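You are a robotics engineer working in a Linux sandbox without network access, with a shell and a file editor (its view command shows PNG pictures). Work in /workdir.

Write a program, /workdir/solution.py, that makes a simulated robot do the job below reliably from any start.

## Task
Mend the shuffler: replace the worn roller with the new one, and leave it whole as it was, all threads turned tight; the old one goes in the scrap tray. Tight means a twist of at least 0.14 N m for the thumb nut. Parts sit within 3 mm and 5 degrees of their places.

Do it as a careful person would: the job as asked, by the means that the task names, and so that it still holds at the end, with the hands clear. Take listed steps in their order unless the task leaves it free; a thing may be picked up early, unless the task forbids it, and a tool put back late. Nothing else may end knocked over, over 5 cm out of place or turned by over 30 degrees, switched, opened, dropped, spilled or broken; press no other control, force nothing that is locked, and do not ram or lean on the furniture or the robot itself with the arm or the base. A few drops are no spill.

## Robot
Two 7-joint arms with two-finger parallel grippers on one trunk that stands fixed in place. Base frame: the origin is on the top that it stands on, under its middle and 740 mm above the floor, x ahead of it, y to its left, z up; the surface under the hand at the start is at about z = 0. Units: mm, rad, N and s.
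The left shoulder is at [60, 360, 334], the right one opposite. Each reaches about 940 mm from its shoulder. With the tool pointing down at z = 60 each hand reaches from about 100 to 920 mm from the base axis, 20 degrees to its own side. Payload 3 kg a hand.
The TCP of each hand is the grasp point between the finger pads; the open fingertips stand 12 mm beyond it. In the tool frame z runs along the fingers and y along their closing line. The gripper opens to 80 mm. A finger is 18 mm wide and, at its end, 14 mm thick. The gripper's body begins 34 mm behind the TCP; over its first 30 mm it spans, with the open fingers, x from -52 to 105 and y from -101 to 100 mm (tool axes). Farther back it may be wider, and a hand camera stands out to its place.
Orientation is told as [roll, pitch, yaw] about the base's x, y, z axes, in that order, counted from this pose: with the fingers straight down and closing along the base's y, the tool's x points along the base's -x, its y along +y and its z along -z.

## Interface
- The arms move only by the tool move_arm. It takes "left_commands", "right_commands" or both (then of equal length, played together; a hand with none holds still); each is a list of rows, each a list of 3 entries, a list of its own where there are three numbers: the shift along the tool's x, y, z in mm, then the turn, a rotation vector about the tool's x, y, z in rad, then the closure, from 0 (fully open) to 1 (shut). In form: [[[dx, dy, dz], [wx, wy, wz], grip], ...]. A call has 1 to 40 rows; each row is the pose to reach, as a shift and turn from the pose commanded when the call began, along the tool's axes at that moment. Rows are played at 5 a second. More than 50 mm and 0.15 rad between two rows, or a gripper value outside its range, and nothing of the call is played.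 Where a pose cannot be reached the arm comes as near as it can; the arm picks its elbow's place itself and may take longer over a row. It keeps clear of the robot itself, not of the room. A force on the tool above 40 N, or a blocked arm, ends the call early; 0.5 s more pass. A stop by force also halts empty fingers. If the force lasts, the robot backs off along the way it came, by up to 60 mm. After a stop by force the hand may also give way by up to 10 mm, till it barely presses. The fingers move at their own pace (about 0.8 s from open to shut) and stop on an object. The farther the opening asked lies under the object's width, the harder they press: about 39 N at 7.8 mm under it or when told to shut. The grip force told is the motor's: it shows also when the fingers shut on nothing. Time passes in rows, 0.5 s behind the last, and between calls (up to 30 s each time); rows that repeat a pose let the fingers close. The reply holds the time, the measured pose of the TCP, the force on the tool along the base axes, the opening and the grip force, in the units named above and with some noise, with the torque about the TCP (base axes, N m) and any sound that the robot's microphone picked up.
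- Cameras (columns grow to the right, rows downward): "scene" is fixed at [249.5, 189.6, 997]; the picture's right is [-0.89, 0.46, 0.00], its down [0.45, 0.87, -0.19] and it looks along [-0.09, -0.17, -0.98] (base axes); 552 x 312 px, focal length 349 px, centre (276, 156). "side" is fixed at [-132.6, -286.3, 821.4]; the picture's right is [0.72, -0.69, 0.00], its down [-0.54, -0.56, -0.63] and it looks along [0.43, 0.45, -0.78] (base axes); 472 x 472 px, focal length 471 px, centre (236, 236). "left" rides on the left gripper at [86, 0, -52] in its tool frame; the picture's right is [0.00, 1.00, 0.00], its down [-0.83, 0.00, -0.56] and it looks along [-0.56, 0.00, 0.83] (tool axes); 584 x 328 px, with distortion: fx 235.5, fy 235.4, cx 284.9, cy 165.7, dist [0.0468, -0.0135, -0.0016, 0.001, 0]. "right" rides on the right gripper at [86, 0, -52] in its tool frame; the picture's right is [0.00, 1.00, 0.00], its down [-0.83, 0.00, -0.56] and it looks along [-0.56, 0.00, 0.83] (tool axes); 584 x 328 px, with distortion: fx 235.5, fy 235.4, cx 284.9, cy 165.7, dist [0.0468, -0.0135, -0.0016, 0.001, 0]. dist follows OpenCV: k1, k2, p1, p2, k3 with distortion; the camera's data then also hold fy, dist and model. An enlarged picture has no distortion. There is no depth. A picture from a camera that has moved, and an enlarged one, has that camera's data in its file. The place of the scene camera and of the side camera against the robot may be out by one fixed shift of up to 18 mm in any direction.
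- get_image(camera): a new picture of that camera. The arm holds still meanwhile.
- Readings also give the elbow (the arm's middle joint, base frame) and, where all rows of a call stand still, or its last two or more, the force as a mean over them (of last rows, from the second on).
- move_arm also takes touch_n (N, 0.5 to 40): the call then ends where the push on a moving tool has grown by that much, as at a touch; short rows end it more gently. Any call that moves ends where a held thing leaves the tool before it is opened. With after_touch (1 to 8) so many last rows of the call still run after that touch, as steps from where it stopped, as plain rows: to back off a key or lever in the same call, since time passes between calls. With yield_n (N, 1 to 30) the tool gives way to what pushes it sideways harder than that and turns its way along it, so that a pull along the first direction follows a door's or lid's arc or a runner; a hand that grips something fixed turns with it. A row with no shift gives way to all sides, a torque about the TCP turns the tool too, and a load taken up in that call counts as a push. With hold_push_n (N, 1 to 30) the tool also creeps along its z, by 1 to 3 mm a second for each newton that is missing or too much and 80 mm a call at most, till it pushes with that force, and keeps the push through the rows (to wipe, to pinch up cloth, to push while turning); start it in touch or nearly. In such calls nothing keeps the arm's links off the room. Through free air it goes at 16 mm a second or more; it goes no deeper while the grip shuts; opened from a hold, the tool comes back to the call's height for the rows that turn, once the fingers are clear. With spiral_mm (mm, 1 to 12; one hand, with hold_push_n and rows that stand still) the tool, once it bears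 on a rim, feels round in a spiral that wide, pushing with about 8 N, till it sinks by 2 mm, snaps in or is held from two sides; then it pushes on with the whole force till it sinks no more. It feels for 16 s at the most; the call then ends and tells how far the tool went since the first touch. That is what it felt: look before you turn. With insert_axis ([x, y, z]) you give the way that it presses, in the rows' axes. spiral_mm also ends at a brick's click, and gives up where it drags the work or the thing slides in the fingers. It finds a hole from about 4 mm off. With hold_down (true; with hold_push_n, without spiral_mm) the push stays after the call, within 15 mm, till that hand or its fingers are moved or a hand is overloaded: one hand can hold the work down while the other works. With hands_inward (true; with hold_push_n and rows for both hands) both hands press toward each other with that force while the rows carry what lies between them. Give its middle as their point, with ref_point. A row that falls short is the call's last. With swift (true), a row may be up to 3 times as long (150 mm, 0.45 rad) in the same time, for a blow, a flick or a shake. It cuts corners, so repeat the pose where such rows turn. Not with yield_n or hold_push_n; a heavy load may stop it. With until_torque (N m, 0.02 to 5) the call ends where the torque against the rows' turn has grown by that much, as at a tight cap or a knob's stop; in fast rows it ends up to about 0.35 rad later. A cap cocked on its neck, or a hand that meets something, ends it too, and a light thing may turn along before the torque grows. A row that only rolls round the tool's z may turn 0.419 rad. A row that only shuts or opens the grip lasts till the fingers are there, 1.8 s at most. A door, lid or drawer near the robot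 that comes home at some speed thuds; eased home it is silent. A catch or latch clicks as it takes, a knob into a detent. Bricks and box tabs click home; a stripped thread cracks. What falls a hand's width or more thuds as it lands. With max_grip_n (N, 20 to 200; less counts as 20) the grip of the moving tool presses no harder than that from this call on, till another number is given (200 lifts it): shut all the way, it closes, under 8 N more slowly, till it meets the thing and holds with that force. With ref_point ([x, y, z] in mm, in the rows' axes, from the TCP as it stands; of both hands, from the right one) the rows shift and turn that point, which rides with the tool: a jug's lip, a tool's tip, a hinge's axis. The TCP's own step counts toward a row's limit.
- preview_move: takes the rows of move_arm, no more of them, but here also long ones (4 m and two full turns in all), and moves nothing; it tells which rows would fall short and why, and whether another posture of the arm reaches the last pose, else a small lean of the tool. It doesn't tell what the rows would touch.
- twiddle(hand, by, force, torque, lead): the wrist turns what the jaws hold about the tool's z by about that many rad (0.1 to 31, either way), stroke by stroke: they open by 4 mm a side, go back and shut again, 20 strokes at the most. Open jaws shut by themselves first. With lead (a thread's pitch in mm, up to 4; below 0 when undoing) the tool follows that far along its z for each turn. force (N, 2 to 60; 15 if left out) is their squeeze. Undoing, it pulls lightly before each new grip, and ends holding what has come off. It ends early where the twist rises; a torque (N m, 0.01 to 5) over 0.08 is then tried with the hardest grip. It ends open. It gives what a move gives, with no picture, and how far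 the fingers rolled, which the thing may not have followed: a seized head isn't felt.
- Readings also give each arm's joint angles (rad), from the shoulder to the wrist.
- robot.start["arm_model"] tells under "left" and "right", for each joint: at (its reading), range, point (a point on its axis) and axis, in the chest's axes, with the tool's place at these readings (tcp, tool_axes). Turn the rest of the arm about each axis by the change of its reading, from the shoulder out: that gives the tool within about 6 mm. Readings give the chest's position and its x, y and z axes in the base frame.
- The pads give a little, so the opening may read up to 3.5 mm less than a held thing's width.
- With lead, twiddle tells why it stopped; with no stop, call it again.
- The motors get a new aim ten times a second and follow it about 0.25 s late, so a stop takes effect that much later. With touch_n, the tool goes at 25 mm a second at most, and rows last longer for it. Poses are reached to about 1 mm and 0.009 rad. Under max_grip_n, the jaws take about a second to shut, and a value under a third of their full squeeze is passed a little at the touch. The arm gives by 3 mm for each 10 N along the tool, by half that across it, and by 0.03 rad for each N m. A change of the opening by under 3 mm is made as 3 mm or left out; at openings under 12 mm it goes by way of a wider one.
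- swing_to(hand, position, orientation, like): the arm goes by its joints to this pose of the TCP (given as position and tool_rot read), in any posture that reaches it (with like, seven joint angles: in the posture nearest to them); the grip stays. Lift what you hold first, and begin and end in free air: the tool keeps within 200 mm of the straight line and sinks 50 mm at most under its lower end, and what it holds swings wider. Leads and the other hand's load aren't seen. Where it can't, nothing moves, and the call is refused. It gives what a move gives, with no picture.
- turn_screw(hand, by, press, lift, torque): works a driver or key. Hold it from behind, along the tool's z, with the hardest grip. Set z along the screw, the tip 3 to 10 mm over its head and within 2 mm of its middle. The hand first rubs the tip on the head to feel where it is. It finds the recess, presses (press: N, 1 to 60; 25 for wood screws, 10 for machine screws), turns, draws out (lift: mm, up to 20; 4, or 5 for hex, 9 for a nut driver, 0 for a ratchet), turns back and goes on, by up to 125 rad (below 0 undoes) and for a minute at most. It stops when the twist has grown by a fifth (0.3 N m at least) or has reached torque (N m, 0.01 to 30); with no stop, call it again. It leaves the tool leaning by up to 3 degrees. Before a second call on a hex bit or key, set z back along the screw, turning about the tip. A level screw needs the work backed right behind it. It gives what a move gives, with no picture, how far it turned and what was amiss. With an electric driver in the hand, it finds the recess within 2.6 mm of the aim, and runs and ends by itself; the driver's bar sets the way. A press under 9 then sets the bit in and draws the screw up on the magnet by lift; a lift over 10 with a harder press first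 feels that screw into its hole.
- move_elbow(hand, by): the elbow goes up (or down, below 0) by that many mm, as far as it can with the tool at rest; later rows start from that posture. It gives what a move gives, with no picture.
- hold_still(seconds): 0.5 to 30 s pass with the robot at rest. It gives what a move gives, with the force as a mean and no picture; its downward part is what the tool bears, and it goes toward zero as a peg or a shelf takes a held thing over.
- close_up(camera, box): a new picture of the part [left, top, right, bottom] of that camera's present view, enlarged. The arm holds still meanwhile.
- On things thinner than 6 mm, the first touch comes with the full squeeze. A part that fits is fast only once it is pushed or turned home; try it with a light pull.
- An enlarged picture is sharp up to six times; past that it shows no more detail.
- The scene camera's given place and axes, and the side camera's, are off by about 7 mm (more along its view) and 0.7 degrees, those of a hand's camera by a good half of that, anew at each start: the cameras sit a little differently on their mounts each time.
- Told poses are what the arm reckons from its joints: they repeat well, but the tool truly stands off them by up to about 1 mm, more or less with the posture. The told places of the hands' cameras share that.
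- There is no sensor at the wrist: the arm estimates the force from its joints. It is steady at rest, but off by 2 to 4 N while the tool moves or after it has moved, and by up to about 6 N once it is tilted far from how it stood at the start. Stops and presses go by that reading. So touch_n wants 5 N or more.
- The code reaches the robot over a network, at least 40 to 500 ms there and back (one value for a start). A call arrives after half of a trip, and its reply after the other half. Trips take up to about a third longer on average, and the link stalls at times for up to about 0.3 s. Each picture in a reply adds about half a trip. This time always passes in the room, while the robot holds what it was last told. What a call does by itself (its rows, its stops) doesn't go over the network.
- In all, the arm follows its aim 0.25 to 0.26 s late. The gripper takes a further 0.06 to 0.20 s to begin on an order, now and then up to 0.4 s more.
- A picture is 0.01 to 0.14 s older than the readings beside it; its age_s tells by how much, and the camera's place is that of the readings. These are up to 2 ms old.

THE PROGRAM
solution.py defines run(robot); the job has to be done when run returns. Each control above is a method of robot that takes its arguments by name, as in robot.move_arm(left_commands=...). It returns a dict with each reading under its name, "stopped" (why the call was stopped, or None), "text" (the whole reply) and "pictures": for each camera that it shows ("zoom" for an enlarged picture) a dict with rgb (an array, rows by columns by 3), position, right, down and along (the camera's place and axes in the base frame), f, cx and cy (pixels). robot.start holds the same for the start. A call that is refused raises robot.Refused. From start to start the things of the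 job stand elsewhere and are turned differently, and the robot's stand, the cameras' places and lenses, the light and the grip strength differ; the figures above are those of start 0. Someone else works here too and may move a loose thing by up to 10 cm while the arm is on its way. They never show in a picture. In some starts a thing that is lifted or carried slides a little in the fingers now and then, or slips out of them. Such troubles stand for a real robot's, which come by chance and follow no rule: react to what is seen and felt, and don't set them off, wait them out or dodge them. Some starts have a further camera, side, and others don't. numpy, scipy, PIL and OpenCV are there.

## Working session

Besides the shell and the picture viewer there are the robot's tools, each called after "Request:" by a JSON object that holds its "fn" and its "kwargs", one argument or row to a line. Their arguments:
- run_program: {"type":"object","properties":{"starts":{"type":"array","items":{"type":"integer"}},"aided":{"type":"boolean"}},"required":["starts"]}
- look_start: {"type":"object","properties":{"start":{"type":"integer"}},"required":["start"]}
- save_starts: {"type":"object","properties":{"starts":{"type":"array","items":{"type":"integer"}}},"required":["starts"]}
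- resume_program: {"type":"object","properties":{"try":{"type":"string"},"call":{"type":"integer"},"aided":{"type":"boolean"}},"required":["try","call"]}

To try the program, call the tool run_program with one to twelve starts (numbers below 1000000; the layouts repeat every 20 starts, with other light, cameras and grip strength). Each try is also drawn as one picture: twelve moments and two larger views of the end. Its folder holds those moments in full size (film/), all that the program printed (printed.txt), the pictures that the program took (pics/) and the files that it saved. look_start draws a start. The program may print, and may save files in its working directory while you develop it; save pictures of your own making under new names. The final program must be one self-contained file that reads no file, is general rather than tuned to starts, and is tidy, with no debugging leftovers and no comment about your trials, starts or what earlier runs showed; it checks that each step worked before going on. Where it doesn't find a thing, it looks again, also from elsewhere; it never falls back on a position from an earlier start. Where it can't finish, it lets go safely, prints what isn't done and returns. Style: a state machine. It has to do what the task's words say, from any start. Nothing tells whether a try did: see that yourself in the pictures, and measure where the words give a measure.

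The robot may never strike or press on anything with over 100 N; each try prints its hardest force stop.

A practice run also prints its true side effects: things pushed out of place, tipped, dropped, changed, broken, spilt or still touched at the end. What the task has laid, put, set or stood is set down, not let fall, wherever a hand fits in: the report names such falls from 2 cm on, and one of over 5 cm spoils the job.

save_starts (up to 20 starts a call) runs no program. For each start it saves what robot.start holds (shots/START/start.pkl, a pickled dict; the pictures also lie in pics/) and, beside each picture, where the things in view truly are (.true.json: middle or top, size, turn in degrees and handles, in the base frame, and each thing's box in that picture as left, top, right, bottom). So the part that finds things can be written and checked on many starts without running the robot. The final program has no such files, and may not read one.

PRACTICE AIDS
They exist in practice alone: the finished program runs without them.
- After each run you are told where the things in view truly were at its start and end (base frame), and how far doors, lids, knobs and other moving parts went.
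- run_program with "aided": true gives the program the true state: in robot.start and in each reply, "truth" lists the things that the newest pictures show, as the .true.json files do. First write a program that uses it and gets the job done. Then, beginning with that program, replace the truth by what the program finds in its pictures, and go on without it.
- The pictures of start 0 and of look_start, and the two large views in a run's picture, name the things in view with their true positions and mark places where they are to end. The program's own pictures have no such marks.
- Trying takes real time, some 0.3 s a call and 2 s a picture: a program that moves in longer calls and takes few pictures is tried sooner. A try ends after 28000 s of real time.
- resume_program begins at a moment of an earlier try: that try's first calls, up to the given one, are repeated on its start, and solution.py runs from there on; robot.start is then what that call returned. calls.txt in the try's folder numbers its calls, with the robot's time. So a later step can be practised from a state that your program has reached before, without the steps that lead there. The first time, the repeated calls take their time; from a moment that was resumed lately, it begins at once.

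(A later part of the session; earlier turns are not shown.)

```bash
cd /workdir; cat src/c_arm.py src/d_world.py
```

```text
# ---------------------------------------------------------------- the arm

# A stance is the tool's [x, y, z, roll, pitch, yaw] as the robot tells it, with the yaw unwrapped.
TOOL_DOWN = pose(turn=np.pi * Y)
OPENING = 80.0
YAW_RANGE = (-1.95, 3.5)


class Retry(Exception):
    """A step did not work out; the state is entered again."""


class NoWay(Retry):
    """None of the poses in question can be reached."""


def tool_at(stance):
    return pose(stance[:3], Rotation.from_euler("xyz", stance[3:]).as_rotvec()) @ TOOL_DOWN


def stance_of(tool, yaw):
    """The stance of this tool pose whose yaw is nearest to the given one."""
    stance = np.r_[tool[:3, 3], Rotation.from_matrix((tool @ TOOL_DOWN)[:3, :3]).as_euler("xyz")]
    stance[5] = yaw + wrap(stance[5] - yaw)
    return stance


def raised(stance, by):
    return stance + np.r_[0, 0, by, 0, 0, 0]


def backed(stance, by):
    return stance - np.r_[by * tool_at(stance)[:3, 2], 0, 0, 0]


def between(stances, step, turn, sink=np.inf):
    """Stances along straight lines through the given ones, without the first, in steps no larger than these."""
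    out = []
    for a, b in zip(stances, stances[1:]):
        count = int(max(length((b - a)[:3]) / step, np.abs((b - a)[3:]).sum() / turn, (a - b)[2] / sink)) + 1
        out += [a + (b - a) * k / count for k in range(1, count + 1)]
    return out


class Arm:
    """One arm and its last readings. Moves are made from where the tool was last measured."""

    def __init__(self, robot, side):
        self.robot, self.side, self.reply = robot, side, robot.start
        self.shoulder = np.array(robot.start["arm_model"][side]["point"][1]) + robot.start["chest position"]
        self.closure = 0.0

    def read(self, name):
        return np.array(self.reply[f"{self.side}_{name}"], float)

    @property
    def width(self):
        return float(self.read("grip_width"))

    @property
    def stance(self):
        stance = np.r_[self.read("position"), self.read("tool_rot")]
        yaw = self.bearing(stance) - self.read("joint angles")[6]
        stance[5] = yaw + wrap(stance[5] - yaw)
        return stance

    @property
    def place(self):
        return tool_at(self.stance)

    def bearing(self, point):
        return np.arctan2(point[1] - self.shoulder[1], point[0] - self.shoulder[0])

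    def stance_for(self, tool):
        """The stance of this tool pose, or None where the wrist can't turn so far or the arm folds too tightly."""
        middle = self.bearing(tool[:3, 3]) + np.mean(YAW_RANGE)
        stance, along = stance_of(tool, middle), tool[:3, 2]
        inward = self.shoulder - (stance[:3] - 207 * along)
        wrist = inward - 88 * unit(inward - along * (inward @ along))
        if along[2] > -0.3 or abs(stance[5] - middle) > np.ptp(YAW_RANGE) / 2 or not 220 < length(wrist) < 700:
            return None
        return stance

    def call(self, name, **arguments):
        self.reply = getattr(self.robot, name)(**arguments)
        return self.reply["stopped"]

    def rows(self, stances):
        here, rows, last = inverse(self.place), [], np.zeros(3)
        for stance in stances:
            shift, turn = np.split(twist_of(here @ tool_at(stance)), 2)
            last = min(turn, turn - 2 * np.pi * unit(turn), key=lambda other: length(other - last))
            rows.append([shift.tolist(), last.tolist(), self.closure])
        return rows

    def play(self, rows, **options):
        return self.call("move_arm", **{f"{self.side}_commands": rows}, **options)

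    def reaches(self, stances):
        stances = between([self.stance] + list(stances), 250, 0.8)
        rows = self.rows(stances[::-(len(stances) // 41 + 1)][::-1])
        return "fall short" not in self.robot.preview_move(**{f"{self.side}_commands": rows})["text"]

    def move(self, stances, step=45.0, rest=1, **options):
        """Go through the stances, slowly where the way leads down. Tells why the arm stopped early, or None."""
        todo = between([self.stance] + list(stances), step, 0.14, 15.0)
        todo += todo[-1:] * rest
        while todo:
            batch = list(itertools.takewhile(lambda stance: abs(stance[5] - todo[0][5]) < 2.7, todo[:40]))
            stopped = self.play(self.rows(batch), **options)
            if stopped or length((self.stance - batch[-1])[:3]) > 12:
                return stopped or "the arm fell short"
            todo = todo[len(batch):]
        return None

    def open_to(self, width):
        self.closure = float(np.clip(1 - width / OPENING, 0, 1))
        return self.play([[[0, 0, 0], [0, 0, 0], self.closure]] * 2)

    def raise_elbow(self):
        """Bring the elbow back up where it has sagged to one side."""
        ahead = unit((backed(self.stance, 207)[:3] - self.shoulder) * (1, 1, 0))
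        if abs(np.cross(Z, ahead) @ (self.read("elbow") - self.shoulder)) > 90:
            self.call("move_elbow", hand=self.side, by=300)

    def settle(self):
        return self.call("hold_still", seconds=0.5)


# ---------------------------------------------------------------- what is known of the things

class Thing:
    """A part. Its pose is told in the frame of its carrier: another thing, the arm, or the table (None).
    The key is the colour by which it is found. Its levels are the heights at which it can stand, and its
    level is None while it lies in some other way. A round part has an axis."""

    def __init__(self, name, solids, key=None, levels=(0.0,), axis=None, carrier=None, local=None):
        self.name, self.key, self.axis = name, key, axis
        self.levels, self.level = levels, levels[0]
        self.carrier, self.local = carrier, local
        self.shape(solids)

    def shape(self, solids):
        self.solids = solids
        step = max(3.0, np.ptp(edge_points(solids, 10), axis=0).max() / 30)
        top, colours = top_view(solids, step)
        self.cloud = np.vstack([edge_points(solids, step), top[colours != "table"]])

    @property
    def known(self):
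        return self.local is not None and getattr(self.carrier, "known", True)

    @property
    def place(self):
        return self.local if self.carrier is None else self.carrier.place @ self.local

    def put(self, place, carrier=None):
        self.carrier = carrier
        self.local = place if carrier is None else inverse(carrier.place) @ place

    def lie(self, place):
        """Note that it lies loose. Near a pose in which it can stand, it is taken to stand."""
        if self.axis is not None:
            place = levelled(place, self.axis)
        level = min(self.levels, key=lambda z: abs(z - place[2, 3]))
        self.level = level if abs(level - place[2, 3]) < 2.5 and place[2, 2] > np.cos(0.15) else None
        self.put(place if self.level is None else upright(*place[:2, 3], level, yaw_of(place)))

    def steady(self, spread):
        """The spread without the turn about its axis, which no picture shows."""
        return spread if self.axis is None else spread * np.r_[1, 1, 1, 1.001 - self.axis]


# ---------------------------------------------------------------- moving clear of the things

HUB = np.array([340.0, 20.0])
CEILING = 450.0


class Mover:
    """The right arm among the things that it knows of."""

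    def __init__(self, robot):
        self.robot, self.arm = robot, Arm(robot, "right")
        self.things, self.portable = [], []
        self.lost, self.held_width = None, 0.0
        outline = edge_points(STAND, 12)
        foot = outline[(outline[:, 2] == 0) & (outline[:, 1] > 200)]
        self.fixtures = np.vstack([outline] + [foot + z * Z for z in range(12, 400, 12)])

    @property
    def held(self):
        return next((thing for thing in self.things if thing.carrier is self.arm), None)

    def family(self, thing):
        return [thing] + [other for other in self.things if other.carrier is thing]

    def detach(self, thing):
        """What was told in the thing's frame stays where it is."""
        for other in self.family(thing)[1:]:
            other.put(other.place)

    def around(self, without=()):
        return [thing for thing in self.things if thing.known and thing not in without and thing is not self.held]

    def parts(self, without=()):
        return [(thing.solids, thing.place) for thing in self.around(without)]

    def clouds(self, without=()):
        return np.vstack([np.zeros((0, 3))] + [apply(thing.place, thing.cloud) for thing in self.around(without)])

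    def obstacles(self, without=()):
        return np.vstack([self.fixtures, self.clouds(without)])

    def clearance(self, obstacles, margin, width=None):
        """A test of stances: the fingers keep this margin from the obstacles and the table, the hand 4 mm more.
        The load counts with the fingers, unless these are to be taken at another width."""
        tips = fingers(self.arm.width if width is None else width)
        if self.held and width is None:
            tips += placed(self.held.solids, self.held.local)
        groups = [(solids, edge_points(solids, 12), need) for solids, need in ((tips, margin), (HAND, margin + 4))]

        def clear(stance):
            tool = tool_at(stance)
            if any((points @ tool[2, :3]).min() + tool[2, 3] < need for _, points, need in groups):
                return False
            near = apply(inverse(tool), obstacles[length(obstacles - stance[:3]) < 300])
            for solids, points, need in groups:
                inside = np.all((near > points.min(axis=0) - need) & (near < points.max(axis=0) + need), axis=1)
                if gap(solids, near[inside]) < need:
                    return False
            return True
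        return clear

    def skim(self, corners, clear):
        """The way through the corners, lifted over what stands in it; None where that is too high."""
        way = np.array(corners[:1] + between(corners, 20, 0.15))
        for stance in way:
            while not clear(stance):
                stance[2] += 15
                if stance[2] > CEILING:
                    return None
        way[:, 2] = maximum_filter1d(way[:, 2], 3)
        return way

    def route(self, goal, onward=()):
        """A clear way to the goal from which the arm also reaches the onward stances. A load is carried low.
        Where the straight way fails, the hand does its turning nearer to the middle of the table."""
        start, clouds = self.arm.stance, self.clouds()
        roomy, narrow = (self.clearance(clouds, margin) for margin in (18 if self.held else 12, 2))
        off_stand = self.clearance(self.fixtures, 0)
        height = (min if self.held else max)(start[2], goal[2])
        for rise, swerve in ((0, 0), (0, 110), (60, 170), (150, 230)):
            up, over = raised(start, height + rise - start[2]), raised(goal, height + rise - goal[2])
            for stance in (up, over):
                stance[:2] += unit(HUB - stance[:2]) * min(swerve, length(HUB - stance[:2]))
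            way = self.skim([start, up, over, goal] if swerve else [up, over], roomy)
            if way is None or not all(map(off_stand, way[1:])):
                continue
            way[0, 2], way[-1, 2] = max(way[0, 2], start[2]), max(way[-1, 2], goal[2])
            bends = np.r_[True, length(np.diff(way, 2, axis=0)) > 1e-6, True]
            path = [*way[bends], goal]
            if all(map(narrow, between(path[-2:], 15, 1))) and self.arm.reaches(path + list(onward)):
                return path
        return None

    def go(self, stances, **options):
        stopped = self.arm.move(stances, **options)
        self.check_load()
        if stopped:
            raise Retry(f"the arm stopped on its way: {stopped}")

    def visit(self, options, tries=40):
        """Go to the first of the options that can be reached. Each is a list of stances, of which only the
        first is gone to, and a tag that the caller gets back."""
        self.arm.raise_elbow()
        self.check_load()
        for stances, tag in itertools.islice(options, tries):
            path = self.route(stances[0], stances[1:])
            if path:
                self.go(path)
                return tag
        raise NoWay("there is no clear way there")

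    def check_load(self):
        thing = self.held
        if thing and (self.arm.width < self.held_width - 4 or "left the tool" in (self.arm.reply["stopped"] or "")):
            self.lose(thing)
            raise Retry(f"the {thing.name} slipped out of the fingers")

    def lose(self, thing):
        """Note that the thing has to be sought; till then it is taken to lie right under its last place."""
        self.detach(thing)
        place = thing.place
        drop = cast(self.parts([thing]), place[:3, 3] + CEILING * Z, -Z[None])[0][0]
        floor = max(place[2, 3] + CEILING - drop, 0)
        thing.lie(upright(*place[:2, 3], floor + thing.levels[-1], yaw_of(place)))
        self.lost = thing


# ---------------------------------------------------------------- looking

CAMERA_TILT = 0.598
LOOKOUTS = np.array([(335, -60, 400, 0, 0.4, 1.3), (335, 180, 400, 0, 0.4, 1.3), (300, 280, 310, 0, 0, 1.7),
                     (240, 60, 380, 0, 0.2, 2.4), (500, 0, 400, 0, 0.2, 0.6), (440, -280, 400, 0, 0.4, 0.2)])
# Heights of what a fallen part may lie on, and turns that it may have taken.
LEDGES = (0, 17, 36, 55, 70, 83)
TUMBLES = [tilt * np.array([np.cos(heading), np.sin(heading), 0])
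           for tilt, count in ((0, 1), (0.45, 4), (1.4, 8), (np.pi, 1), (2.2, 6))
           for heading in np.arange(count) * 2 * np.pi / count]


class Looker(Mover):
    """The arm with its camera: finds and measures the things."""

    def __init__(self, robot):
        super().__init__(robot)
        self.gains, self.mount = np.ones(3), np.eye(4)
        self.lens = Picture(robot.start["pictures"]["right"], self.gains)
        self.told_camera = inverse(self.arm.place) @ self.lens.told

    def camera_at(self, tool):
        """The hand camera's geometry with the tool at this pose."""
        self.lens.camera = tool @ self.told_camera @ self.mount
        return self.lens

    def hand_parts(self, tool):
        """The fingers and their load with the tool at this pose."""
        return [(fingers(self.arm.width), tool)] + ([(self.held.solids, tool @ self.held.local)] if self.held else [])

    def model(self, thing):
        """The thing's solids together with those of what it carries."""
        return thing.solids + [solid for other in self.family(thing)[1:] for solid in placed(other.solids, other.local)]

    def focus(self, thing):
        """Points on the thing that a picture of it should show."""
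        cloud = thing.cloud[np.abs(thing.cloud[:, 0]) < 67]
        cloud = cloud[cloud[:, 2] > cloud[:, 2].max() - 40]
        return apply(thing.place, cloud[::len(cloud) // 60 + 1])

    def snap(self, points=None, margin=12.0):
        """A picture of the hand camera, enlarged on these points if any are given."""
        self.arm.settle()
        self.check_load()
        lens = self.camera_at(self.arm.place)
        low, high = np.zeros(2), lens.size
        if points is not None:
            pixels, depth = lens.project(points)
            border = margin * lens.f / max(depth.min(), 50)
            low = np.clip(pixels.min(axis=0) - border, 0, lens.size - 60)
            high = np.clip(pixels.max(axis=0) + border, low + 60, lens.size)
        reply = self.robot.close_up(camera="right", box=[int(v) for v in (*low, *high)])
        return Picture(reply["pictures"]["zoom"], self.gains, self.mount, self.hand_parts(self.arm.place))

    def lookouts(self, stances=LOOKOUTS):
        """Wide pictures from those of the stances that can be reached."""
        for stance in stances:
            path = self.route(stance)
            if path:
                self.go(path)
                yield self.snap()

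    def fixed_views(self):
        """Pictures of the cameras that stand in the room."""
        for name, raw in self.robot.start["pictures"].items():
            if name not in ("left", "right"):
                raw = self.robot.close_up(camera=name, box=[0, 0, *raw["rgb"].shape[1::-1]])["pictures"]["zoom"]
                yield Picture(raw, white_balance(Picture(raw, 1.0)))

    def viewpoints(self, thing, taken, slant):
        """Stances from which the camera sees the thing, best first: near the present yaw, far from the yaws
        taken, and looking at this slant from the vertical."""
        points, clear, options = self.focus(thing), self.clearance(self.obstacles(), 10), []
        distance, yaw = 135 + 0.5 * np.ptp(points, axis=0)[:2].max(), self.arm.stance[5]
        for turn, pitch, ahead, aside, further in itertools.product(
                np.arange(-8, 8) * np.pi / 8, (0, 0.35, -0.25, 0.65), (0.3, 0.05), (0, 0.5, -0.5), (1, 1.4)):
            crowding = sum(max(0, 1.5 - abs(wrap(yaw + turn - other))) for other in taken)
            cost = (0.4 * abs(turn) + 2 * crowding + 0.5 * abs(pitch) + abs(aside) + 2 * further
                    + 2 * abs(CAMERA_TILT - ahead - pitch - slant))
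            options.append((cost, yaw + turn, pitch, ahead, aside, further))
        for _, turn, pitch, ahead, aside, further in sorted(options):
            tool = tool_at(np.array([0, 0, 0, 0, pitch, turn]))
            sight = unit(np.array([-np.sin(CAMERA_TILT - ahead), aside, np.cos(CAMERA_TILT - ahead)]))
            tool[:3, 3] = points.mean(axis=0) - apply(tool, self.told_camera[:3, 3] + further * distance * sight)
            stance = self.arm.stance_for(tool)
            if stance is None or not clear(stance):
                continue
            lens = self.camera_at(tool)
            screens = self.parts(self.family(thing)) + self.hand_parts(tool) + [(STAND, np.eye(4))]
            free = cast(screens, lens.eye, points - lens.eye)[0] > 0.9
            if np.mean(lens.shows(lens.project(points)[0], 8)) > 0.95 and np.mean(free) > 0.75:
                yield [stance], None

    def view(self, thing, taken, margin=12.0, slant=0.3):
        """A picture of the thing from a side that is not yet among those taken."""
        self.visit(self.viewpoints(thing, taken, slant))
        taken.append(self.arm.stance[5])
        return self.snap(self.focus(thing), margin)

    def fit_thing(self, thing, pictures, guess, spread, reaches, mount=None):
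        others = self.parts(self.family(thing))
        return fit(pictures, self.model(thing), guess, thing.steady(spread), others, reaches, mount)

    def spot(self, thing, pictures, duds=()):
        """Search pictures, each by itself, for a thing on the table. Tells whether it was found."""
        solids, others = self.model(thing), self.parts(self.family(thing)) + list(duds)
        key = "red" if any(solid.colour == "red" for solid in solids) else thing.key
        found, score = best(search([picture], solids, key, others, thing.level or thing.levels[-1])
                            for picture in pictures)
        if score > 0.45:
            thing.lie(found)
        return score > 0.45

    def find(self, thing, duds=()):
        """Look all over the table for the thing, until a picture shows it."""
        for picture in itertools.chain(self.lookouts(), self.fixed_views()):
            if self.spot(thing, [picture], duds):
                return
        raise Retry(f"the {thing.name} is not to be seen")

    def locate(self, thing):
        """Find a small part that has fallen or been moved, however it lies and whatever it lies on."""
        duds = []
        for _ in range(8):
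            pictures, taken = [], []
            with contextlib.suppress(NoWay):
                while len(pictures) < 3:
                    pictures.append(self.view(thing, taken, 80, 0.6))
            if pictures:
                alike = duds + [(other.solids, other.place) for other in self.around([thing])
                                if other.key in (thing.key, "cream")]
                found, score = best(search(pictures, thing.solids, thing.key, alike, thing.levels[-1] + ledge)
                                    for ledge in LEDGES)
                if score > 0.25 and length((found - thing.place)[:2, 3]) > 40:
                    thing.put(found)
                    self.lose(thing)
                    continue
                roughs = [found, thing.place] if score > 0.25 else [thing.place]
                place, share = best(self.tumbled(thing, pictures, roughs), enough=0.85)
                if share > 0.55:
                    return thing.lie(place)
            duds.append(([Cylinder("plain", 30, (-12, 25))], upright(*thing.place[:3, 3])))
            self.find(thing, duds)
        raise Retry(f"the {thing.name} is not to be seen")

    def tumbled(self, thing, pictures, roughs):
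        """Fits that start from rough poses turned over in many ways. One that floats or is sunk counts less."""
        middle = pose(thing.cloud.mean(axis=0))
        beneath = [solid for solids, T in self.parts([thing]) for solid in placed(solids, T)]
        for rough, turn in itertools.product(roughs, TUMBLES):
            guess = rough @ middle @ pose(turn=turn) @ inverse(middle)
            found, share, _ = self.fit_thing(thing, pictures, guess, 4 * LOOSE, (10, 7, 5, 3, 2, 1, 1))
            points = apply(found, thing.cloud)
            support = min(points[:, 2].min(), gap(beneath, points))
            yield found, share - max(abs(support) - 4.5 - np.ptp(thing.levels), 0) / 10

    def confirm(self, thing, picture, earlier=()):
        """Whether the picture shows the thing about where it was; if so its pose is refined. One picture can
        follow a shift only of a thing that stands."""
        standing, points = thing.level is not None, self.focus(thing)

        def refit(pictures, guess, reaches):
            if standing:
                guess = upright(*guess[:2, 3], thing.level, yaw_of(guess))
            return self.fit_thing(thing, pictures, guess, FLAT if standing else LOOSE, reaches)[:2]

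        found, share = best((refit([picture], thing.place, reaches) for reaches in WIDENING[:3 if standing else 1]),
                            enough=0.85)
        moved = length(apply(found @ inverse(thing.place), points) - points).max()
        if share < 0.45 or moved > (4 if earlier or not standing else 20):
            return False
        if earlier:
            found = refit([*earlier, picture], found, WIDENING[0])[0]
        thing.put(upright(*found[:3, 3], yaw_of(found)) if standing else found)
        return True

    def measure(self, thing, views=2):
        """Measure a loose thing from several sides; seek it where it has moved. Gives the pictures."""
        for attempt in range(4):
            pictures, taken = [], []
            while len(pictures) < views:
                picture = self.view(thing, taken)
                if not self.confirm(thing, picture, pictures):
                    break
                pictures.append(picture)
            else:
                return pictures
            if attempt < 2 and thing.level is not None and self.spot(thing, [self.snap()]):
                continue
            if thing in self.portable:
                self.lose(thing)
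                raise Retry(f"the {thing.name} does not lie as it did")
            self.find(thing)
        raise Retry(f"the {thing.name} could not be measured")

    def glance(self, thing):
        """Bring the thing's pose up to date, from where the hand is if that will do."""
        if not self.confirm(thing, self.snap()):
            self.measure(thing, 1)
```

```bash
cd /workdir; cat src/e_hands.py; cat ed.py mk.sh lg.sh ctx.sh
```

```text
# ---------------------------------------------------------------- taking, laying and seating parts

HOVER = 35.0
LOOSENED = 13.0
IN_HAND = np.array([4, 0.2, 4, 0.003, 0.2, 0.003])
# Ways in which a held thing may have slid and turned between the pads.
SLIDES = [pose((x, 0, z), turn * Y) for turn in (0, 0.35, -0.35, 0.7, -0.7) for z in (0, 4, 8) for x in (0, 5, -5)]


class Grip:
    """A way to hold a part: the tool's pose in the part's frame, and the widths round the part and on it.
    The hand may come with a turn that is no part of the hold, such as one round a roller's own axis."""

    def __init__(self, tool, opening, width, turn=np.eye(4)):
        self.tool, self.opening, self.width, self.turn = tool, opening, width, turn

    def on(self, place):
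        return place @ self.turn @ self.tool


class Handler(Looker):
    """The arm with its fingers: takes parts, lays them down and seats them."""

    def approach(self, tool, clear, hover=HOVER):
        """The hover and the goal for this tool pose, if the way between them is clear."""
        goal = self.arm.stance_for(tool)
        if goal is None or not clear(goal):
            return None
        above = raised(goal, hover) if self.held else backed(goal, hover)
        return [above, goal] if all(map(clear, between([goal, above], 12, 1))) else None

    def aim(self, tool):
        return stance_of(tool, self.arm.stance[5])

    def feel(self, goal, force=5.0, step=3.0):
        """Go slowly toward the goal until something is in the way; a stop that doesn't repeat is passed.
        Tells how far the goal is off."""
        for _ in range(4):
            before = self.arm.stance
            stopped = self.arm.move([goal], step=step, rest=0, touch_n=force)
            self.check_load()
            after = self.arm.stance
            if not stopped or length((after - before)[:3]) < 1 or length((after - goal)[:3]) < 5:
                break
        return length((after - goal)[:3])

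    def withdraw(self):
        self.go([backed(self.arm.stance, HOVER + 10)])

    def release(self):
        self.arm.open_to(self.held_width + LOOSENED)
        self.withdraw()

    # ------------------------------------------------------------ taking

    def reach_round(self, thing, grips):
        """Bring the open fingers round the thing with the first of the grips that can be had."""
        base = thing.carrier or thing
        pictures = self.measure(base)
        obstacles = self.obstacles([thing])
        clears = {opening: self.clearance(obstacles, 1, opening) for opening in {grip.opening for grip in grips}}
        self.arm.open_to(grips[0].opening)
        options = ((self.approach(grip.on(thing.place), clears[grip.opening]), grip) for grip in grips)
        grip = self.visit(option for option in options if option[0])
        if abs(self.arm.width - grip.opening) > 3:
            self.arm.open_to(grip.opening)
        if not self.confirm(base, self.snap(self.focus(base)), pictures):
            raise Retry(f"the {base.name} is not where it was")
        goal = self.aim(grip.on(thing.place))
        self.go([backed(goal, 20)], rest=0)
        if self.feel(goal, force=7.0, step=5.0) > 3.5:
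            self.withdraw()
            raise Retry(f"the fingers met something at the {thing.name}")
        return grip

    def shut_on(self, thing, grip):
        """Shut the fingers, which centre and square the thing between them."""
        self.arm.open_to(0)
        if abs(self.arm.width - grip.width) > 3:
            self.arm.open_to(grip.opening)
            self.withdraw()
            raise Retry(f"the fingers did not get the {thing.name}")
        self.held_width = self.arm.width

    def take(self, thing, grips):
        grip = self.reach_round(thing, grips)
        self.shut_on(thing, grip)
        error = twist_of(inverse(self.arm.place) @ grip.on(thing.place))
        self.detach(thing)
        before = thing.carrier, thing.local
        thing.carrier, thing.local = self.arm, pose(error[:3] * (1, 0, 1), error[3:] * Y) @ inverse(grip.tool)
        if not self.lift():
            thing.carrier, thing.local = before
            self.release()
            raise Retry(f"the {thing.name} sticks")

    def lift(self):
        """Lift the held thing clear, or leave it where it is if it resists. Tells whether it came."""
        gripped = self.arm.stance
        stopped = self.arm.move([raised(gripped, 22)], step=4.0, rest=0, touch_n=9.0)
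        self.check_load()
        stuck = stopped and self.arm.stance[2] < gripped[2] + 17
        self.go([gripped if stuck else raised(gripped, 42)], step=3.0 if stuck else 15.0)
        return not stuck

    def check_hold(self):
        """Measure how the held thing sits in the fingers, where it may have slid."""
        thing = self.held
        picture, tool = self.snap(apply(thing.place, thing.cloud)), self.arm.place
        picture.screens = picture.screens[:1]
        solids, others, points = placed(thing.solids, thing.local), self.parts(), apply(thing.local, thing.cloud)

        def trial(slide):
            found, share, _ = fit([picture], solids, tool @ slide, IN_HAND, others, (4, 2, 1, 1))
            return found, share - length(apply(found, points) - apply(tool, points)).mean() / 60

        found, score = best(map(trial, SLIDES), enough=0.6)
        if score > 0.42:
            thing.put(found @ thing.local, self.arm)

    # ------------------------------------------------------------ setting down

    def carry(self, places, hover, base=None, pictures=()):
        """Bring the held thing over the first of these places, on the base or the table, that can be had.
        Gives that place and the stance in which the thing is there."""
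        def tool(place):
            return (base.place @ place if base else place) @ inverse(thing.local)

        thing = self.held
        self.check_hold()
        clear = self.clearance(self.obstacles(), 1, min(self.held_width + LOOSENED, OPENING))
        options = ((self.approach(tool(place), clear, hover), place) for place in places)
        place = self.visit(option for option in options if option[0])
        if base and not self.confirm(base, self.snap(), pictures):
            raise Retry(f"the {base.name} is not where it was")
        self.check_hold()
        return place, self.aim(tool(place))

    def free_spots(self, thing):
        """Some points of the table with room for the thing and the hand, the handiest first."""
        obstacles = self.obstacles()
        room = length(thing.cloud[:, :2]).max() + 35 + 0.35 * obstacles[:, 2]
        spots = np.array([(x, y) for x in range(240, 620, 20) for y in range(-420, 140, 20)], float)
        span = length(spots - self.arm.shoulder[:2])
        chosen = []
        for spot in spots[np.argsort(length(spots - HUB) + 2.5 * np.maximum(400 - span, 0))]:
            if np.all(length(obstacles[:, :2] - spot) > room) and all(length(spot - other) > 50 for other in chosen):
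                chosen.append(spot)
        return chosen[:6]

    def layings(self, spots, floor, tilts, yaw=0.0):
        """Poses of the held thing over the spots with its lowest point on the floor. It is tilted, about the
        line on which the fingers close, no more than it has to be, and turned as little as may be."""
        thing = self.held
        turns = sorted(np.arange(-6, 6) * np.pi / 6, key=abs)
        for tilt, spot, turn in itertools.product(tilts, spots, turns):
            place = upright(*spot, 0, yaw_of(thing.place) - yaw + turn) @ pose(turn=tilt * thing.local[1, :3])
            place[2, 3] = floor - apply(place, thing.cloud)[:, 2].min()
            yield place

    def lay(self, places, base=None, pictures=()):
        """Set the held thing down at one of the places, and see that it lies there."""
        thing = self.held
        _, goal = self.carry(places, 45, base, pictures)
        self.go([raised(goal, 25)], rest=0)
        if self.feel(raised(goal, -6)) > 15:
            bump = Thing("something", placed(thing.solids, np.eye(4), "plain"), local=thing.place @ pose(-10 * Z))
            self.things.append(bump)
            self.go([raised(self.arm.stance, 35)])
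            raise Retry(f"something is in the way of the {thing.name}")
        place = thing.place
        if place[2, 2] > 0.8:
            place = upright(*place[:2, 3], thing.levels[-1] + (TRAY_FLOOR if base else 0), yaw_of(place))
        thing.lie(place)
        self.release()
        self.measure(thing, 1)

    def lay_aside(self):
        """Lay the held thing on the table as upright as the hold allows; a nut may have to go on its side."""
        tilts = (0, 0.1, 0.2, 0.3) + ((0.38, 1.25, 1.55, 1.85, 2.1) if self.held.key == "brass" else ())
        self.lay(self.layings(self.free_spots(self.held), 0.0, both_ways(tilts)))

    def seat(self, base, pictures, seats, entry):
        """Lower the held thing into the first of these seats on the base that can be had; it enters a seat
        this far above it. Where the hold suits none of them, the thing is laid aside to be taken anew."""
        thing = self.held
        try:
            _, goal = self.carry(seats, entry + 25, base, pictures)
        except NoWay:
            self.lay_aside()
            raise Retry(f"the {thing.name} has to be taken another way")
        self.go([raised(goal, entry + 14)], rest=0)
        self.feel(raised(goal, entry + 4), force=8.0, step=4.0)
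        self.feel(raised(goal, -6), step=2.0)
        if self.arm.stance[2] - goal[2] > 2.5:
            down = self.arm.place[:3, :3].T @ -Z
            self.arm.play(self.arm.rows([self.arm.stance]), hold_push_n=8, spiral_mm=3, insert_axis=down.tolist())
            self.check_load()
        if not -4.5 < self.arm.stance[2] - goal[2] < 2.5:
            self.go([raised(goal, entry + 25)])
            raise Retry(f"the {thing.name} does not go into its seat")


def both_ways(angles):
    return [sign * angle for angle in angles for sign in ((1, -1) if angle else (1,))]
A,B,C,D,E,F=['/workdir/src/'+x for x in ('a_model.py','b_vision.py','c_arm.py','d_world.py','e_hands.py','f_job.py')]
def sub(f, a, b):
    s=open(f).read(); assert s.count(a)==1,(f,a,s.count(a)); open(f,'w').write(s.replace(a,b))
def rep(f, start, end, new):
    s=open(f).read(); a=s.index(start); b=s.index(end,a) if end else len(s); open(f,'w').write(s[:a]+new+s[b:])
#!/bin/bash
cd /workdir; cat src/*.py > final.py; python3 -m pyflakes final.py 2>/dev/null
if [ "$1" = final ]; then cp final.py solution.py; else cat final.py dev.py $1 > solution.py; fi
python3 -c "import ast;ast.parse(open('solution.py').read())"; wc -l final.py
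#!/bin/bash
# usage: lg.sh run from to  (times)
awk -v a=${2:-0} -v b=${3:-99999} '$1+0>=a && $1+0<=b' /workdir/runs/$1/log.txt | sed -e "s/{'right_commands': //; s/move_arm/mv/; s/'//g; s/stopped in row \([0-9]*\) (right hand): the force on the tool changed by as much as was asked; the commanded pose now lies on the rows line, as far along as the tool got/TOUCH/; s/STOP stopped in row.*//; s/right hand would fall short: //; s/no clear posture reaches.*//; s/  */ /g" | awk '/preview/{n++; if(n<=2)print; next} {if(n>2)print "   ("n" previews)"; n=0; print}' | cut -c1-${4:-210}
#!/bin/bash
# usage: ctx.sh run pattern before after [nth]
/workdir/lg.sh $1 0 99999 ${6:-190} | grep -v "feel from" | grep -m ${5:-1} -B$3 -A$4 -E "$2" | tail -$(($3+$4+1))
```

```bash
cd /workdir; cat src/f_job.py
```

```text
# ---------------------------------------------------------------- the job

def from_above(x, y, z, yaw, pitch=0.0, back=0.0):
    """The tool at a point of a part, drawn back along its own axis."""
    return tool_at(np.array([x, y, z, 0, pitch, yaw])) @ pose(-back * Z)


def roller_grips():
    """Holds on a roller, each with its awkwardness. Where room is short the hand leans and pitches, keeps to
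    one end, takes the axle by its ends, or comes askew, which turns the roller a little as the fingers shut."""
    for pitch, lean, skew, along, yaw in itertools.product(
            (0, 0.2, -0.2, -0.35, 0.45, 0.6, 0.72), both_ways((0, 0.12, 0.22, 0.31)), both_ways((0, 0.18, 0.33)),
            both_ways((0, 8)), QUARTERS):
        tool = from_above(0, along, 0, yaw, pitch, 5 if max(abs(pitch), abs(lean)) < 0.3 else 7)
        opening = 42 if skew else 34 if abs(lean) > 0.3 else 38
        yield (np.abs([pitch, lean, skew, along]) @ (2, 1, 5, 0.03),
               Grip(tool, opening, 21, pose(turn=skew * Z) @ pose(turn=lean * Y)))
    for lean, yaw in itertools.product(both_ways((0, 0.3, 0.55)), (0, np.pi)):
        yield 1.1 + abs(lean), Grip(from_above(0, 0, 0, yaw, 0, 5), OPENING, 2 * AXLE_HALF, pose(turn=lean * Y))


QUARTERS = (np.pi / 2, -np.pi / 2)
ROLLER_GRIPS = [grip for _, grip in sorted(roller_grips(), key=lambda entry: entry[0])]
FEEDER_GRIPS = [Grip(from_above(WALL_X, 0, WALL_TOP - 10, yaw, pitch, 2), 36, 12)
                for pitch in (0, 0.25, -0.25, 0.5, 0.7) for yaw in QUARTERS]
NUT_GRIPS = [Grip(from_above(0, 0, NUT_HEIGHT, yaw), 38, 21) for yaw in np.arange(12) * np.pi / 6]
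# Holds for a nut that has toppled or can't be reached from straight above, in the order of how nearly
# upright they let it be set down.
SLANTED_NUT_GRIPS = [Grip(from_above(0, 0, NUT_HEAD, yaw, pitch, 7), 38, 21)
                     for pitch in (0.3, -0.3, 0.55, 0.8, -0.5, 1.0, -0.65, 1.15, -0.78, 1.25, -0.87, 1.5, -1.1,
                                   1.8, -1.4, -1.9, 2.1, -2.35, 2.4, 2.7, -2.7, 3.1)
                     for yaw in QUARTERS + (0, np.pi)]

FEEDER_SEAT = pose(SEAT_Z * Z)
NUT_SEATS = [pose((0, side * STUD_Y, SEAT_Z + PLATE)) for side in SIDES]
IN_SEAT = np.array([3, 3, 5, 0.03, 0.03, 0.03])
THREAD_LENGTH, LEAD_IN, PITCH = 6.5, 5.0, 1.0
TIGHT = 0.22
PARKING = [(420, 560, 0.5), (250, 720, 1.1), (60, 770, 1.57), (-140, 710, 2.1)]
ATTEMPTS = 12


class State(enum.Enum):
    """The steps, each with what it has to get done. RECOVER breaks in after any trouble with the parts."""
    PARK = "moving the left arm out of the way"
    SURVEY = "finding the things"
    CALIBRATE = "measuring the shuffler"
    UNSCREW = "taking off the thumb nuts"
    OPEN = "taking off the card feeder"
    SCRAP = "putting the worn roller in the scrap tray"
    FIT_ROLLER = "fitting the new roller"
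    CLOSE = "putting the card feeder back"
    SCREW = "screwing the thumb nuts tight"
    INSPECT = "checking the work"
    RECOVER = "seeing how things stand"
    DONE = "nothing"


class Job(Handler):

    def __init__(self, robot):
        super().__init__(robot)
        studs = [solid for side in SIDES for solid in placed(STUD, pose((0, side * STUD_Y, STUD_TOP)))]
        self.shuffler = Thing("shuffler", SHUFFLER + studs, "green")
        self.feeder = Thing("card feeder", FEEDER, "red", carrier=self.shuffler, local=FEEDER_SEAT)
        self.nuts = [Thing("thumb nut", SEATED_NUT, "brass", axis=Z, carrier=self.shuffler, local=seat)
                     for seat in NUT_SEATS]
        self.worn, self.sound = (
            Thing(name, ANY_ROLLER, key, (TRAY_FLOOR + ROLLER_RADIUS, ROLLER_RADIUS), Y, self.shuffler, pose((x, 0, SLOT_Z)))
            for name, key, x in (("worn roller", "drab", SLOT_X), ("sound roller", "orange", -SLOT_X)))
        self.new = Thing("new roller", ROLLER, "orange", (REST_Z, ROLLER_RADIUS), Y)
        self.rest = Thing("roller rest", REST, carrier=self.new, local=pose(-REST_Z * Z))
        self.tray = Thing("scrap tray", TRAY, "blue")
        self.leaflet = Thing("leaflet", LEAFLET, "cream")
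        self.portable = [self.feeder, *self.nuts, self.worn, self.new]
        self.things = [self.shuffler, *self.portable, self.sound, self.rest, self.tray, self.leaflet]
        self.slot = None
        self.tight = []

    def run(self):
        state, troubled, failures = State.PARK, False, collections.Counter()
        while state is not State.DONE:
            step = State.RECOVER if troubled else state
            try:
                state, troubled = getattr(self, step.name.lower())() or state, False
            except (Retry, self.robot.Refused) as trouble:
                print(f"While {step.value}: {trouble}.")
                troubled = state not in (State.PARK, State.SURVEY, State.CALIBRATE)
                failures[step] += 1
                if failures[step] >= ATTEMPTS:
                    return self.give_up(state)
        self.leave()
        print("The shuffler is mended.")

    def give_up(self, state):
        """Say what is left, and set down what is held: on a free spot, or else on whatever is under it."""
        steps = list(State)
        print("Not done:", "; ".join(step.value for step in steps[steps.index(state):-2]) + ".")
        with contextlib.suppress(Retry, self.robot.Refused):
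            if self.held:
                self.lay_aside()
        with contextlib.suppress(Retry, self.robot.Refused):
            if self.held:
                self.feel(raised(self.arm.stance, -self.arm.stance[2]))
                self.held.lie(self.held.place)
                self.release()
        self.leave()

    def leave(self):
        """Take the hand up and away from the things."""
        with contextlib.suppress(Retry, self.robot.Refused):
            self.visit(([stance], None) for stance in LOOKOUTS)

    # ------------------------------------------------------------ the states; each gives the next, or None to stay

    def park(self):
        left = Arm(self.robot, "left")
        above = left.stance
        above[2] = 400
        stopped = left.move([above] + [np.array([x, y, 400, 0, 0, yaw]) for x, y, yaw in PARKING])
        if stopped:
            raise Retry(stopped)
        self.go([raised(self.arm.stance, 400 - self.arm.stance[2])])
        return State.SURVEY

    def survey(self):
        self.visit(([stance], None) for stance in LOOKOUTS)
        self.gains = self.gains * white_balance(self.snap())
        pictures = [self.snap(), *self.lookouts(LOOKOUTS[1:2])]
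        found, score = search(pictures, LEAFLET, "cream", yaws=np.radians(np.arange(-150, -29, 15)))
        if score > 0.3:
            self.leaflet.put(fit(pictures, LEAFLET, found, 3 * FLAT, (), (30, 20, 12, 8))[0])
        pictures += self.lookouts(LOOKOUTS[2:3])
        for thing in (self.shuffler, self.tray, self.new):
            if not self.spot(thing, pictures):
                self.find(thing)
        return State.CALIBRATE

    def calibrate(self):
        """Measure the shuffler from all round, and with it how the camera sits on the hand."""
        shuffler, pictures, taken = self.shuffler, [], []
        for _ in range(4):
            pictures.append(self.view(shuffler, taken))
            found, share, _ = self.fit_thing(shuffler, pictures[-1:], shuffler.place, FLAT * (1, 1, 10, 1, 1, 1),
                                             (14, 9, 6, 4, 2, 1))
            if share < 0.45:
                self.find(shuffler)
                raise Retry("the shuffler is not where it was")
            shuffler.put(upright(*found[:2, 3], 0, yaw_of(found)))
        found, share, mount = self.fit_thing(shuffler, pictures, shuffler.place, FLAT, (12, 8, 5, 3, 2, 1, 1), self.mount)
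        if share < 0.55:
            raise Retry("the views of the shuffler do not agree")
        self.mount = mount
        shuffler.put(found)
        return State.UNSCREW

    def unscrew(self):
        nut = self.held or min(self.nuts, key=lambda nut: (self.stands_aside(nut), nut.carrier is self.shuffler))
        if self.stands_aside(nut):
            return State.OPEN
        if nut.carrier is self.shuffler:
            self.turn_off(nut)
        elif not self.held:
            self.take(nut, self.nut_grips(nut))
        self.set_up(nut)

    def open(self):
        if self.stands_aside(self.feeder):
            return State.SCRAP
        if not self.held:
            self.take(self.feeder, self.feeder_grips())
        self.lay_aside()

    def scrap(self):
        if self.slot is None:
            self.tell_rollers()
        pictures = self.measure(self.tray)
        if self.scrapped():
            return State.FIT_ROLLER
        if not self.held:
            self.take(self.worn, ROLLER_GRIPS)
        self.worn.shape(WORN_ROLLER)
        spots = [(0, 0), (18, 0), (-18, 0), (0, 7), (0, -7)]
        tilts = both_ways((0, 0.15, 0.3, 0.45, 0.6))
        self.lay(self.layings(spots, TRAY_FLOOR, tilts, yaw_of(self.tray.place)), self.tray, pictures)

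    def fit_roller(self):
        if self.new.carrier is self.shuffler:
            self.check_seated(self.new)
            return State.CLOSE
        pictures = self.measure(self.shuffler)
        if not self.held:
            self.take(self.new, ROLLER_GRIPS)
        self.seat(self.shuffler, pictures, [self.slot, self.slot @ pose(turn=np.pi * Z)], 9.5)
        self.new.carrier, self.new.local = self.shuffler, self.slot
        self.release()

    def close(self):
        if self.feeder.carrier is self.shuffler:
            self.check_seated(self.feeder)
            return State.SCREW
        pictures = self.measure(self.shuffler)
        if not self.held:
            self.take(self.feeder, self.feeder_grips())
        self.seat(self.shuffler, pictures, [FEEDER_SEAT], STUD_TOP - SEAT_Z)
        self.feeder.carrier, self.feeder.local = self.shuffler, FEEDER_SEAT
        self.release()

    def screw(self):
        loose = [nut for nut in self.nuts if nut not in self.tight]
        if not loose:
            return State.INSPECT
        nut = self.held or max(loose, key=lambda nut: nut.carrier is self.shuffler)
        if nut.carrier is self.shuffler:
            self.reach_round(nut, self.nut_grips(nut))
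        else:
            self.start_on_stud(nut)
        tight = self.tighten(nut)
        height = self.sighted(nut)[2, 3] - NUT_SEATS[0][2, 3]
        self.on_thread(nut, height)
        if not tight:
            raise Retry("a thumb nut is not tight yet")
        if height > 1.5:
            self.turn_off(nut)
            raise Retry("a thumb nut jammed before it was home")
        self.on_thread(nut, 0)
        self.tight.append(nut)

    def inspect(self):
        self.measure(self.tray)
        self.measure(self.worn, 1)
        return State.DONE if self.scrapped() else State.SCRAP

    def recover(self):
        """Get the hand clear, see where the shuffler stands now, and seek what was lost."""
        self.arm.move([raised(self.arm.stance, np.clip(130 - self.arm.stance[2], 0, 30))])
        self.check_load()
        if not self.held:
            self.arm.open_to(40)
        with contextlib.suppress(NoWay):
            self.glance(self.shuffler)
        thing = self.lost
        if thing:
            self.locate(thing)
            self.lost = None
        if thing is self.new and thing.level == REST_Z:
            self.rest.carrier, self.rest.local = thing, pose(-REST_Z * Z)
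        if thing in self.nuts:
            x, y, height = (inverse(self.shuffler.place @ self.seat_of(thing)) @ thing.place)[:3, 3]
            if np.hypot(x, y) < 3 and -3 < height < THREAD_LENGTH + LEAD_IN and thing.place[2, 2] > 0.9:
                self.on_thread(thing, height)

    # ------------------------------------------------------------ parts of the steps

    def stands_aside(self, thing):
        return thing.carrier is None and thing.level is not None

    def scrapped(self):
        """Whether the worn roller lies within the tray."""
        x, y, z = (inverse(self.tray.place) @ self.worn.place)[:3, 3]
        return self.worn.carrier is None and abs(x) < 54 and abs(y) < 39 and z < TRAY_FLOOR + ROLLER_RADIUS + 4

    def handiest(self, thing, grips):
        """The grips in the order of how little the wrist has to turn for them."""
        yaw = self.arm.bearing(thing.place[:3, 3]) + np.mean(YAW_RANGE)
        return sorted(grips, key=lambda grip: abs(wrap(yaw_of(grip.on(thing.place) @ TOOL_DOWN) - yaw)))

    def nut_grips(self, nut):
        return self.handiest(nut, NUT_GRIPS) + ([] if nut.carrier else SLANTED_NUT_GRIPS)

    def feeder_grips(self):
        """Those grips come first with which the hand fits at the feeder's seat too."""
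        clear = self.clearance(self.obstacles([self.feeder]), 1, FEEDER_GRIPS[0].opening)
        seat = self.shuffler.place @ FEEDER_SEAT
        return sorted(FEEDER_GRIPS, key=lambda grip: self.approach(grip.on(seat), clear) is None)

    def set_up(self, nut):
        self.lay_aside()
        if not self.stands_aside(nut):
            raise Retry("a thumb nut does not stand upright yet")

    def seat_of(self, nut):
        """The seat nearest to the nut."""
        return min(NUT_SEATS, key=lambda seat: length((self.shuffler.place @ seat - nut.place)[:2, 3]))

    def on_thread(self, nut, height):
        """Note that the nut is on the nearest stud, so far above its seat."""
        nut.carrier, nut.local = self.shuffler, shifted(self.seat_of(nut), np.clip(height, 0, THREAD_LENGTH) * Z)
        nut.shape(SEATED_NUT)

    def square_round(self, nut, centre):
        """Set the open fingers upright round the nut, at the height of its head."""
        self.arm.open_to(NUT_GRIPS[0].opening - 4)
        self.go([np.r_[centre, nut.place[2, 3] + NUT_HEIGHT, 0, 0, self.arm.stance[5]]], step=5.0)

    def twiddle(self, nut, way, **options):
        """Turn the nut down (way 1) or up (way -1) for one call. Tells why that stopped, or None."""
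        stopped = self.arm.call("twiddle", hand="right", by=31 * way, lead=PITCH * way, **options)
        turns = self.arm.reply.get("fingers rolled", 0) / (2 * np.pi)
        self.on_thread(nut, (nut.local - self.seat_of(nut))[2, 3] - PITCH * turns)
        if not stopped:
            self.square_round(nut, self.arm.stance[:2])
        return stopped

    def turn_off(self, nut):
        """Turn a nut off its stud, and hold it."""
        grip = self.reach_round(nut, self.nut_grips(nut))
        for _ in range(12):
            if self.twiddle(nut, -1, force=35) and self.arm.read("gripper_force") > 5:
                self.arm.open_to(0)
                nut.shape(NUT)
                nut.carrier, nut.local, self.held_width = self.arm, inverse(grip.tool), max(self.arm.width, grip.width - 1)
                if self.lift():
                    return self.glance(self.shuffler)
                self.on_thread(nut, THREAD_LENGTH - PITCH)
                self.square_round(nut, self.arm.stance[:2])
        self.withdraw()
        raise Retry("a thumb nut does not come off")

    def start_on_stud(self, nut):
        """Put a nut on the tip of a free stud, and leave the fingers square round it."""
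        pictures = self.measure(self.shuffler)
        if not self.held:
            self.take(nut, self.nut_grips(nut))
        if nut.local[2, 2] > -np.cos(0.35):
            self.set_up(nut)
            raise Retry("a thumb nut had to be set upright")
        taken = [self.seat_of(other) for other in self.tight]
        tip = shifted(next(seat for seat in NUT_SEATS if all(seat is not other for other in taken)), THREAD_LENGTH * Z)
        self.seat(self.shuffler, pictures, [tip @ pose(turn=turn * Z) for turn in np.arange(12) * np.pi / 6], LEAD_IN)
        self.on_thread(nut, THREAD_LENGTH)
        square = np.r_[apply(nut.place, NUT_HEIGHT * Z), 0, 0, self.arm.stance[5]]
        if length((self.arm.stance - square) * (1, 1, 0.6, 60, 60, 0)) > 2:
            self.square_round(nut, square[:2])

    def tighten(self, nut):
        """Turn the nut between the fingers down, and let go of it. Tells whether its twist rose far enough."""
        for _ in range(12):
            stopped = self.twiddle(nut, 1, force=20, torque=TIGHT)
            if stopped:
                break
        self.arm.open_to(NUT_GRIPS[0].opening)
        self.withdraw()
        return "torque asked for" in (stopped or "")

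    def tell_rollers(self):
        """Of the two rollers in the shuffler, the sound one is orange."""
        picture, tints = self.measure(self.shuffler, 1)[0], []
        for roller in (self.worn, self.sound):
            crest = apply(roller.place, [(0, y, ROLLER_RADIUS / 2) for y in range(-12, 13, 2)])
            tints.append(sample(picture.tint("orange"), picture.project(crest)[0][None]).mean())
        if abs(tints[0] - tints[1]) < 0.3:
            raise Retry("the rollers look alike")
        if tints[0] > tints[1]:
            self.worn.local, self.sound.local = self.sound.local, self.worn.local
        self.sound.shape(ROLLER)
        self.slot = self.worn.local

    def sighted(self, thing):
        """The pose, in the shuffler's frame, in which a part is seen that was just left on it."""
        pictures = self.measure(self.shuffler)
        found, share = best((self.fit_thing(thing, pictures, thing.place, IN_SEAT, reaches)[:2] for reaches in WIDENING),
                            enough=0.8)
        if share < 0.4:
            thing.shape(NUT if thing in self.nuts else thing.solids)
            self.lose(thing)
            raise Retry(f"the {thing.name} is not seen in its place")
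        return inverse(self.shuffler.place) @ found

    def check_seated(self, thing):
        found = self.sighted(thing)
        if length(apply(found, thing.cloud) - apply(thing.local, thing.cloud)).max() > 3:
            thing.lie(self.shuffler.place @ found)
            raise Retry(f"the {thing.name} does not sit in its place")


def run(robot):
    Job(robot).run()
```

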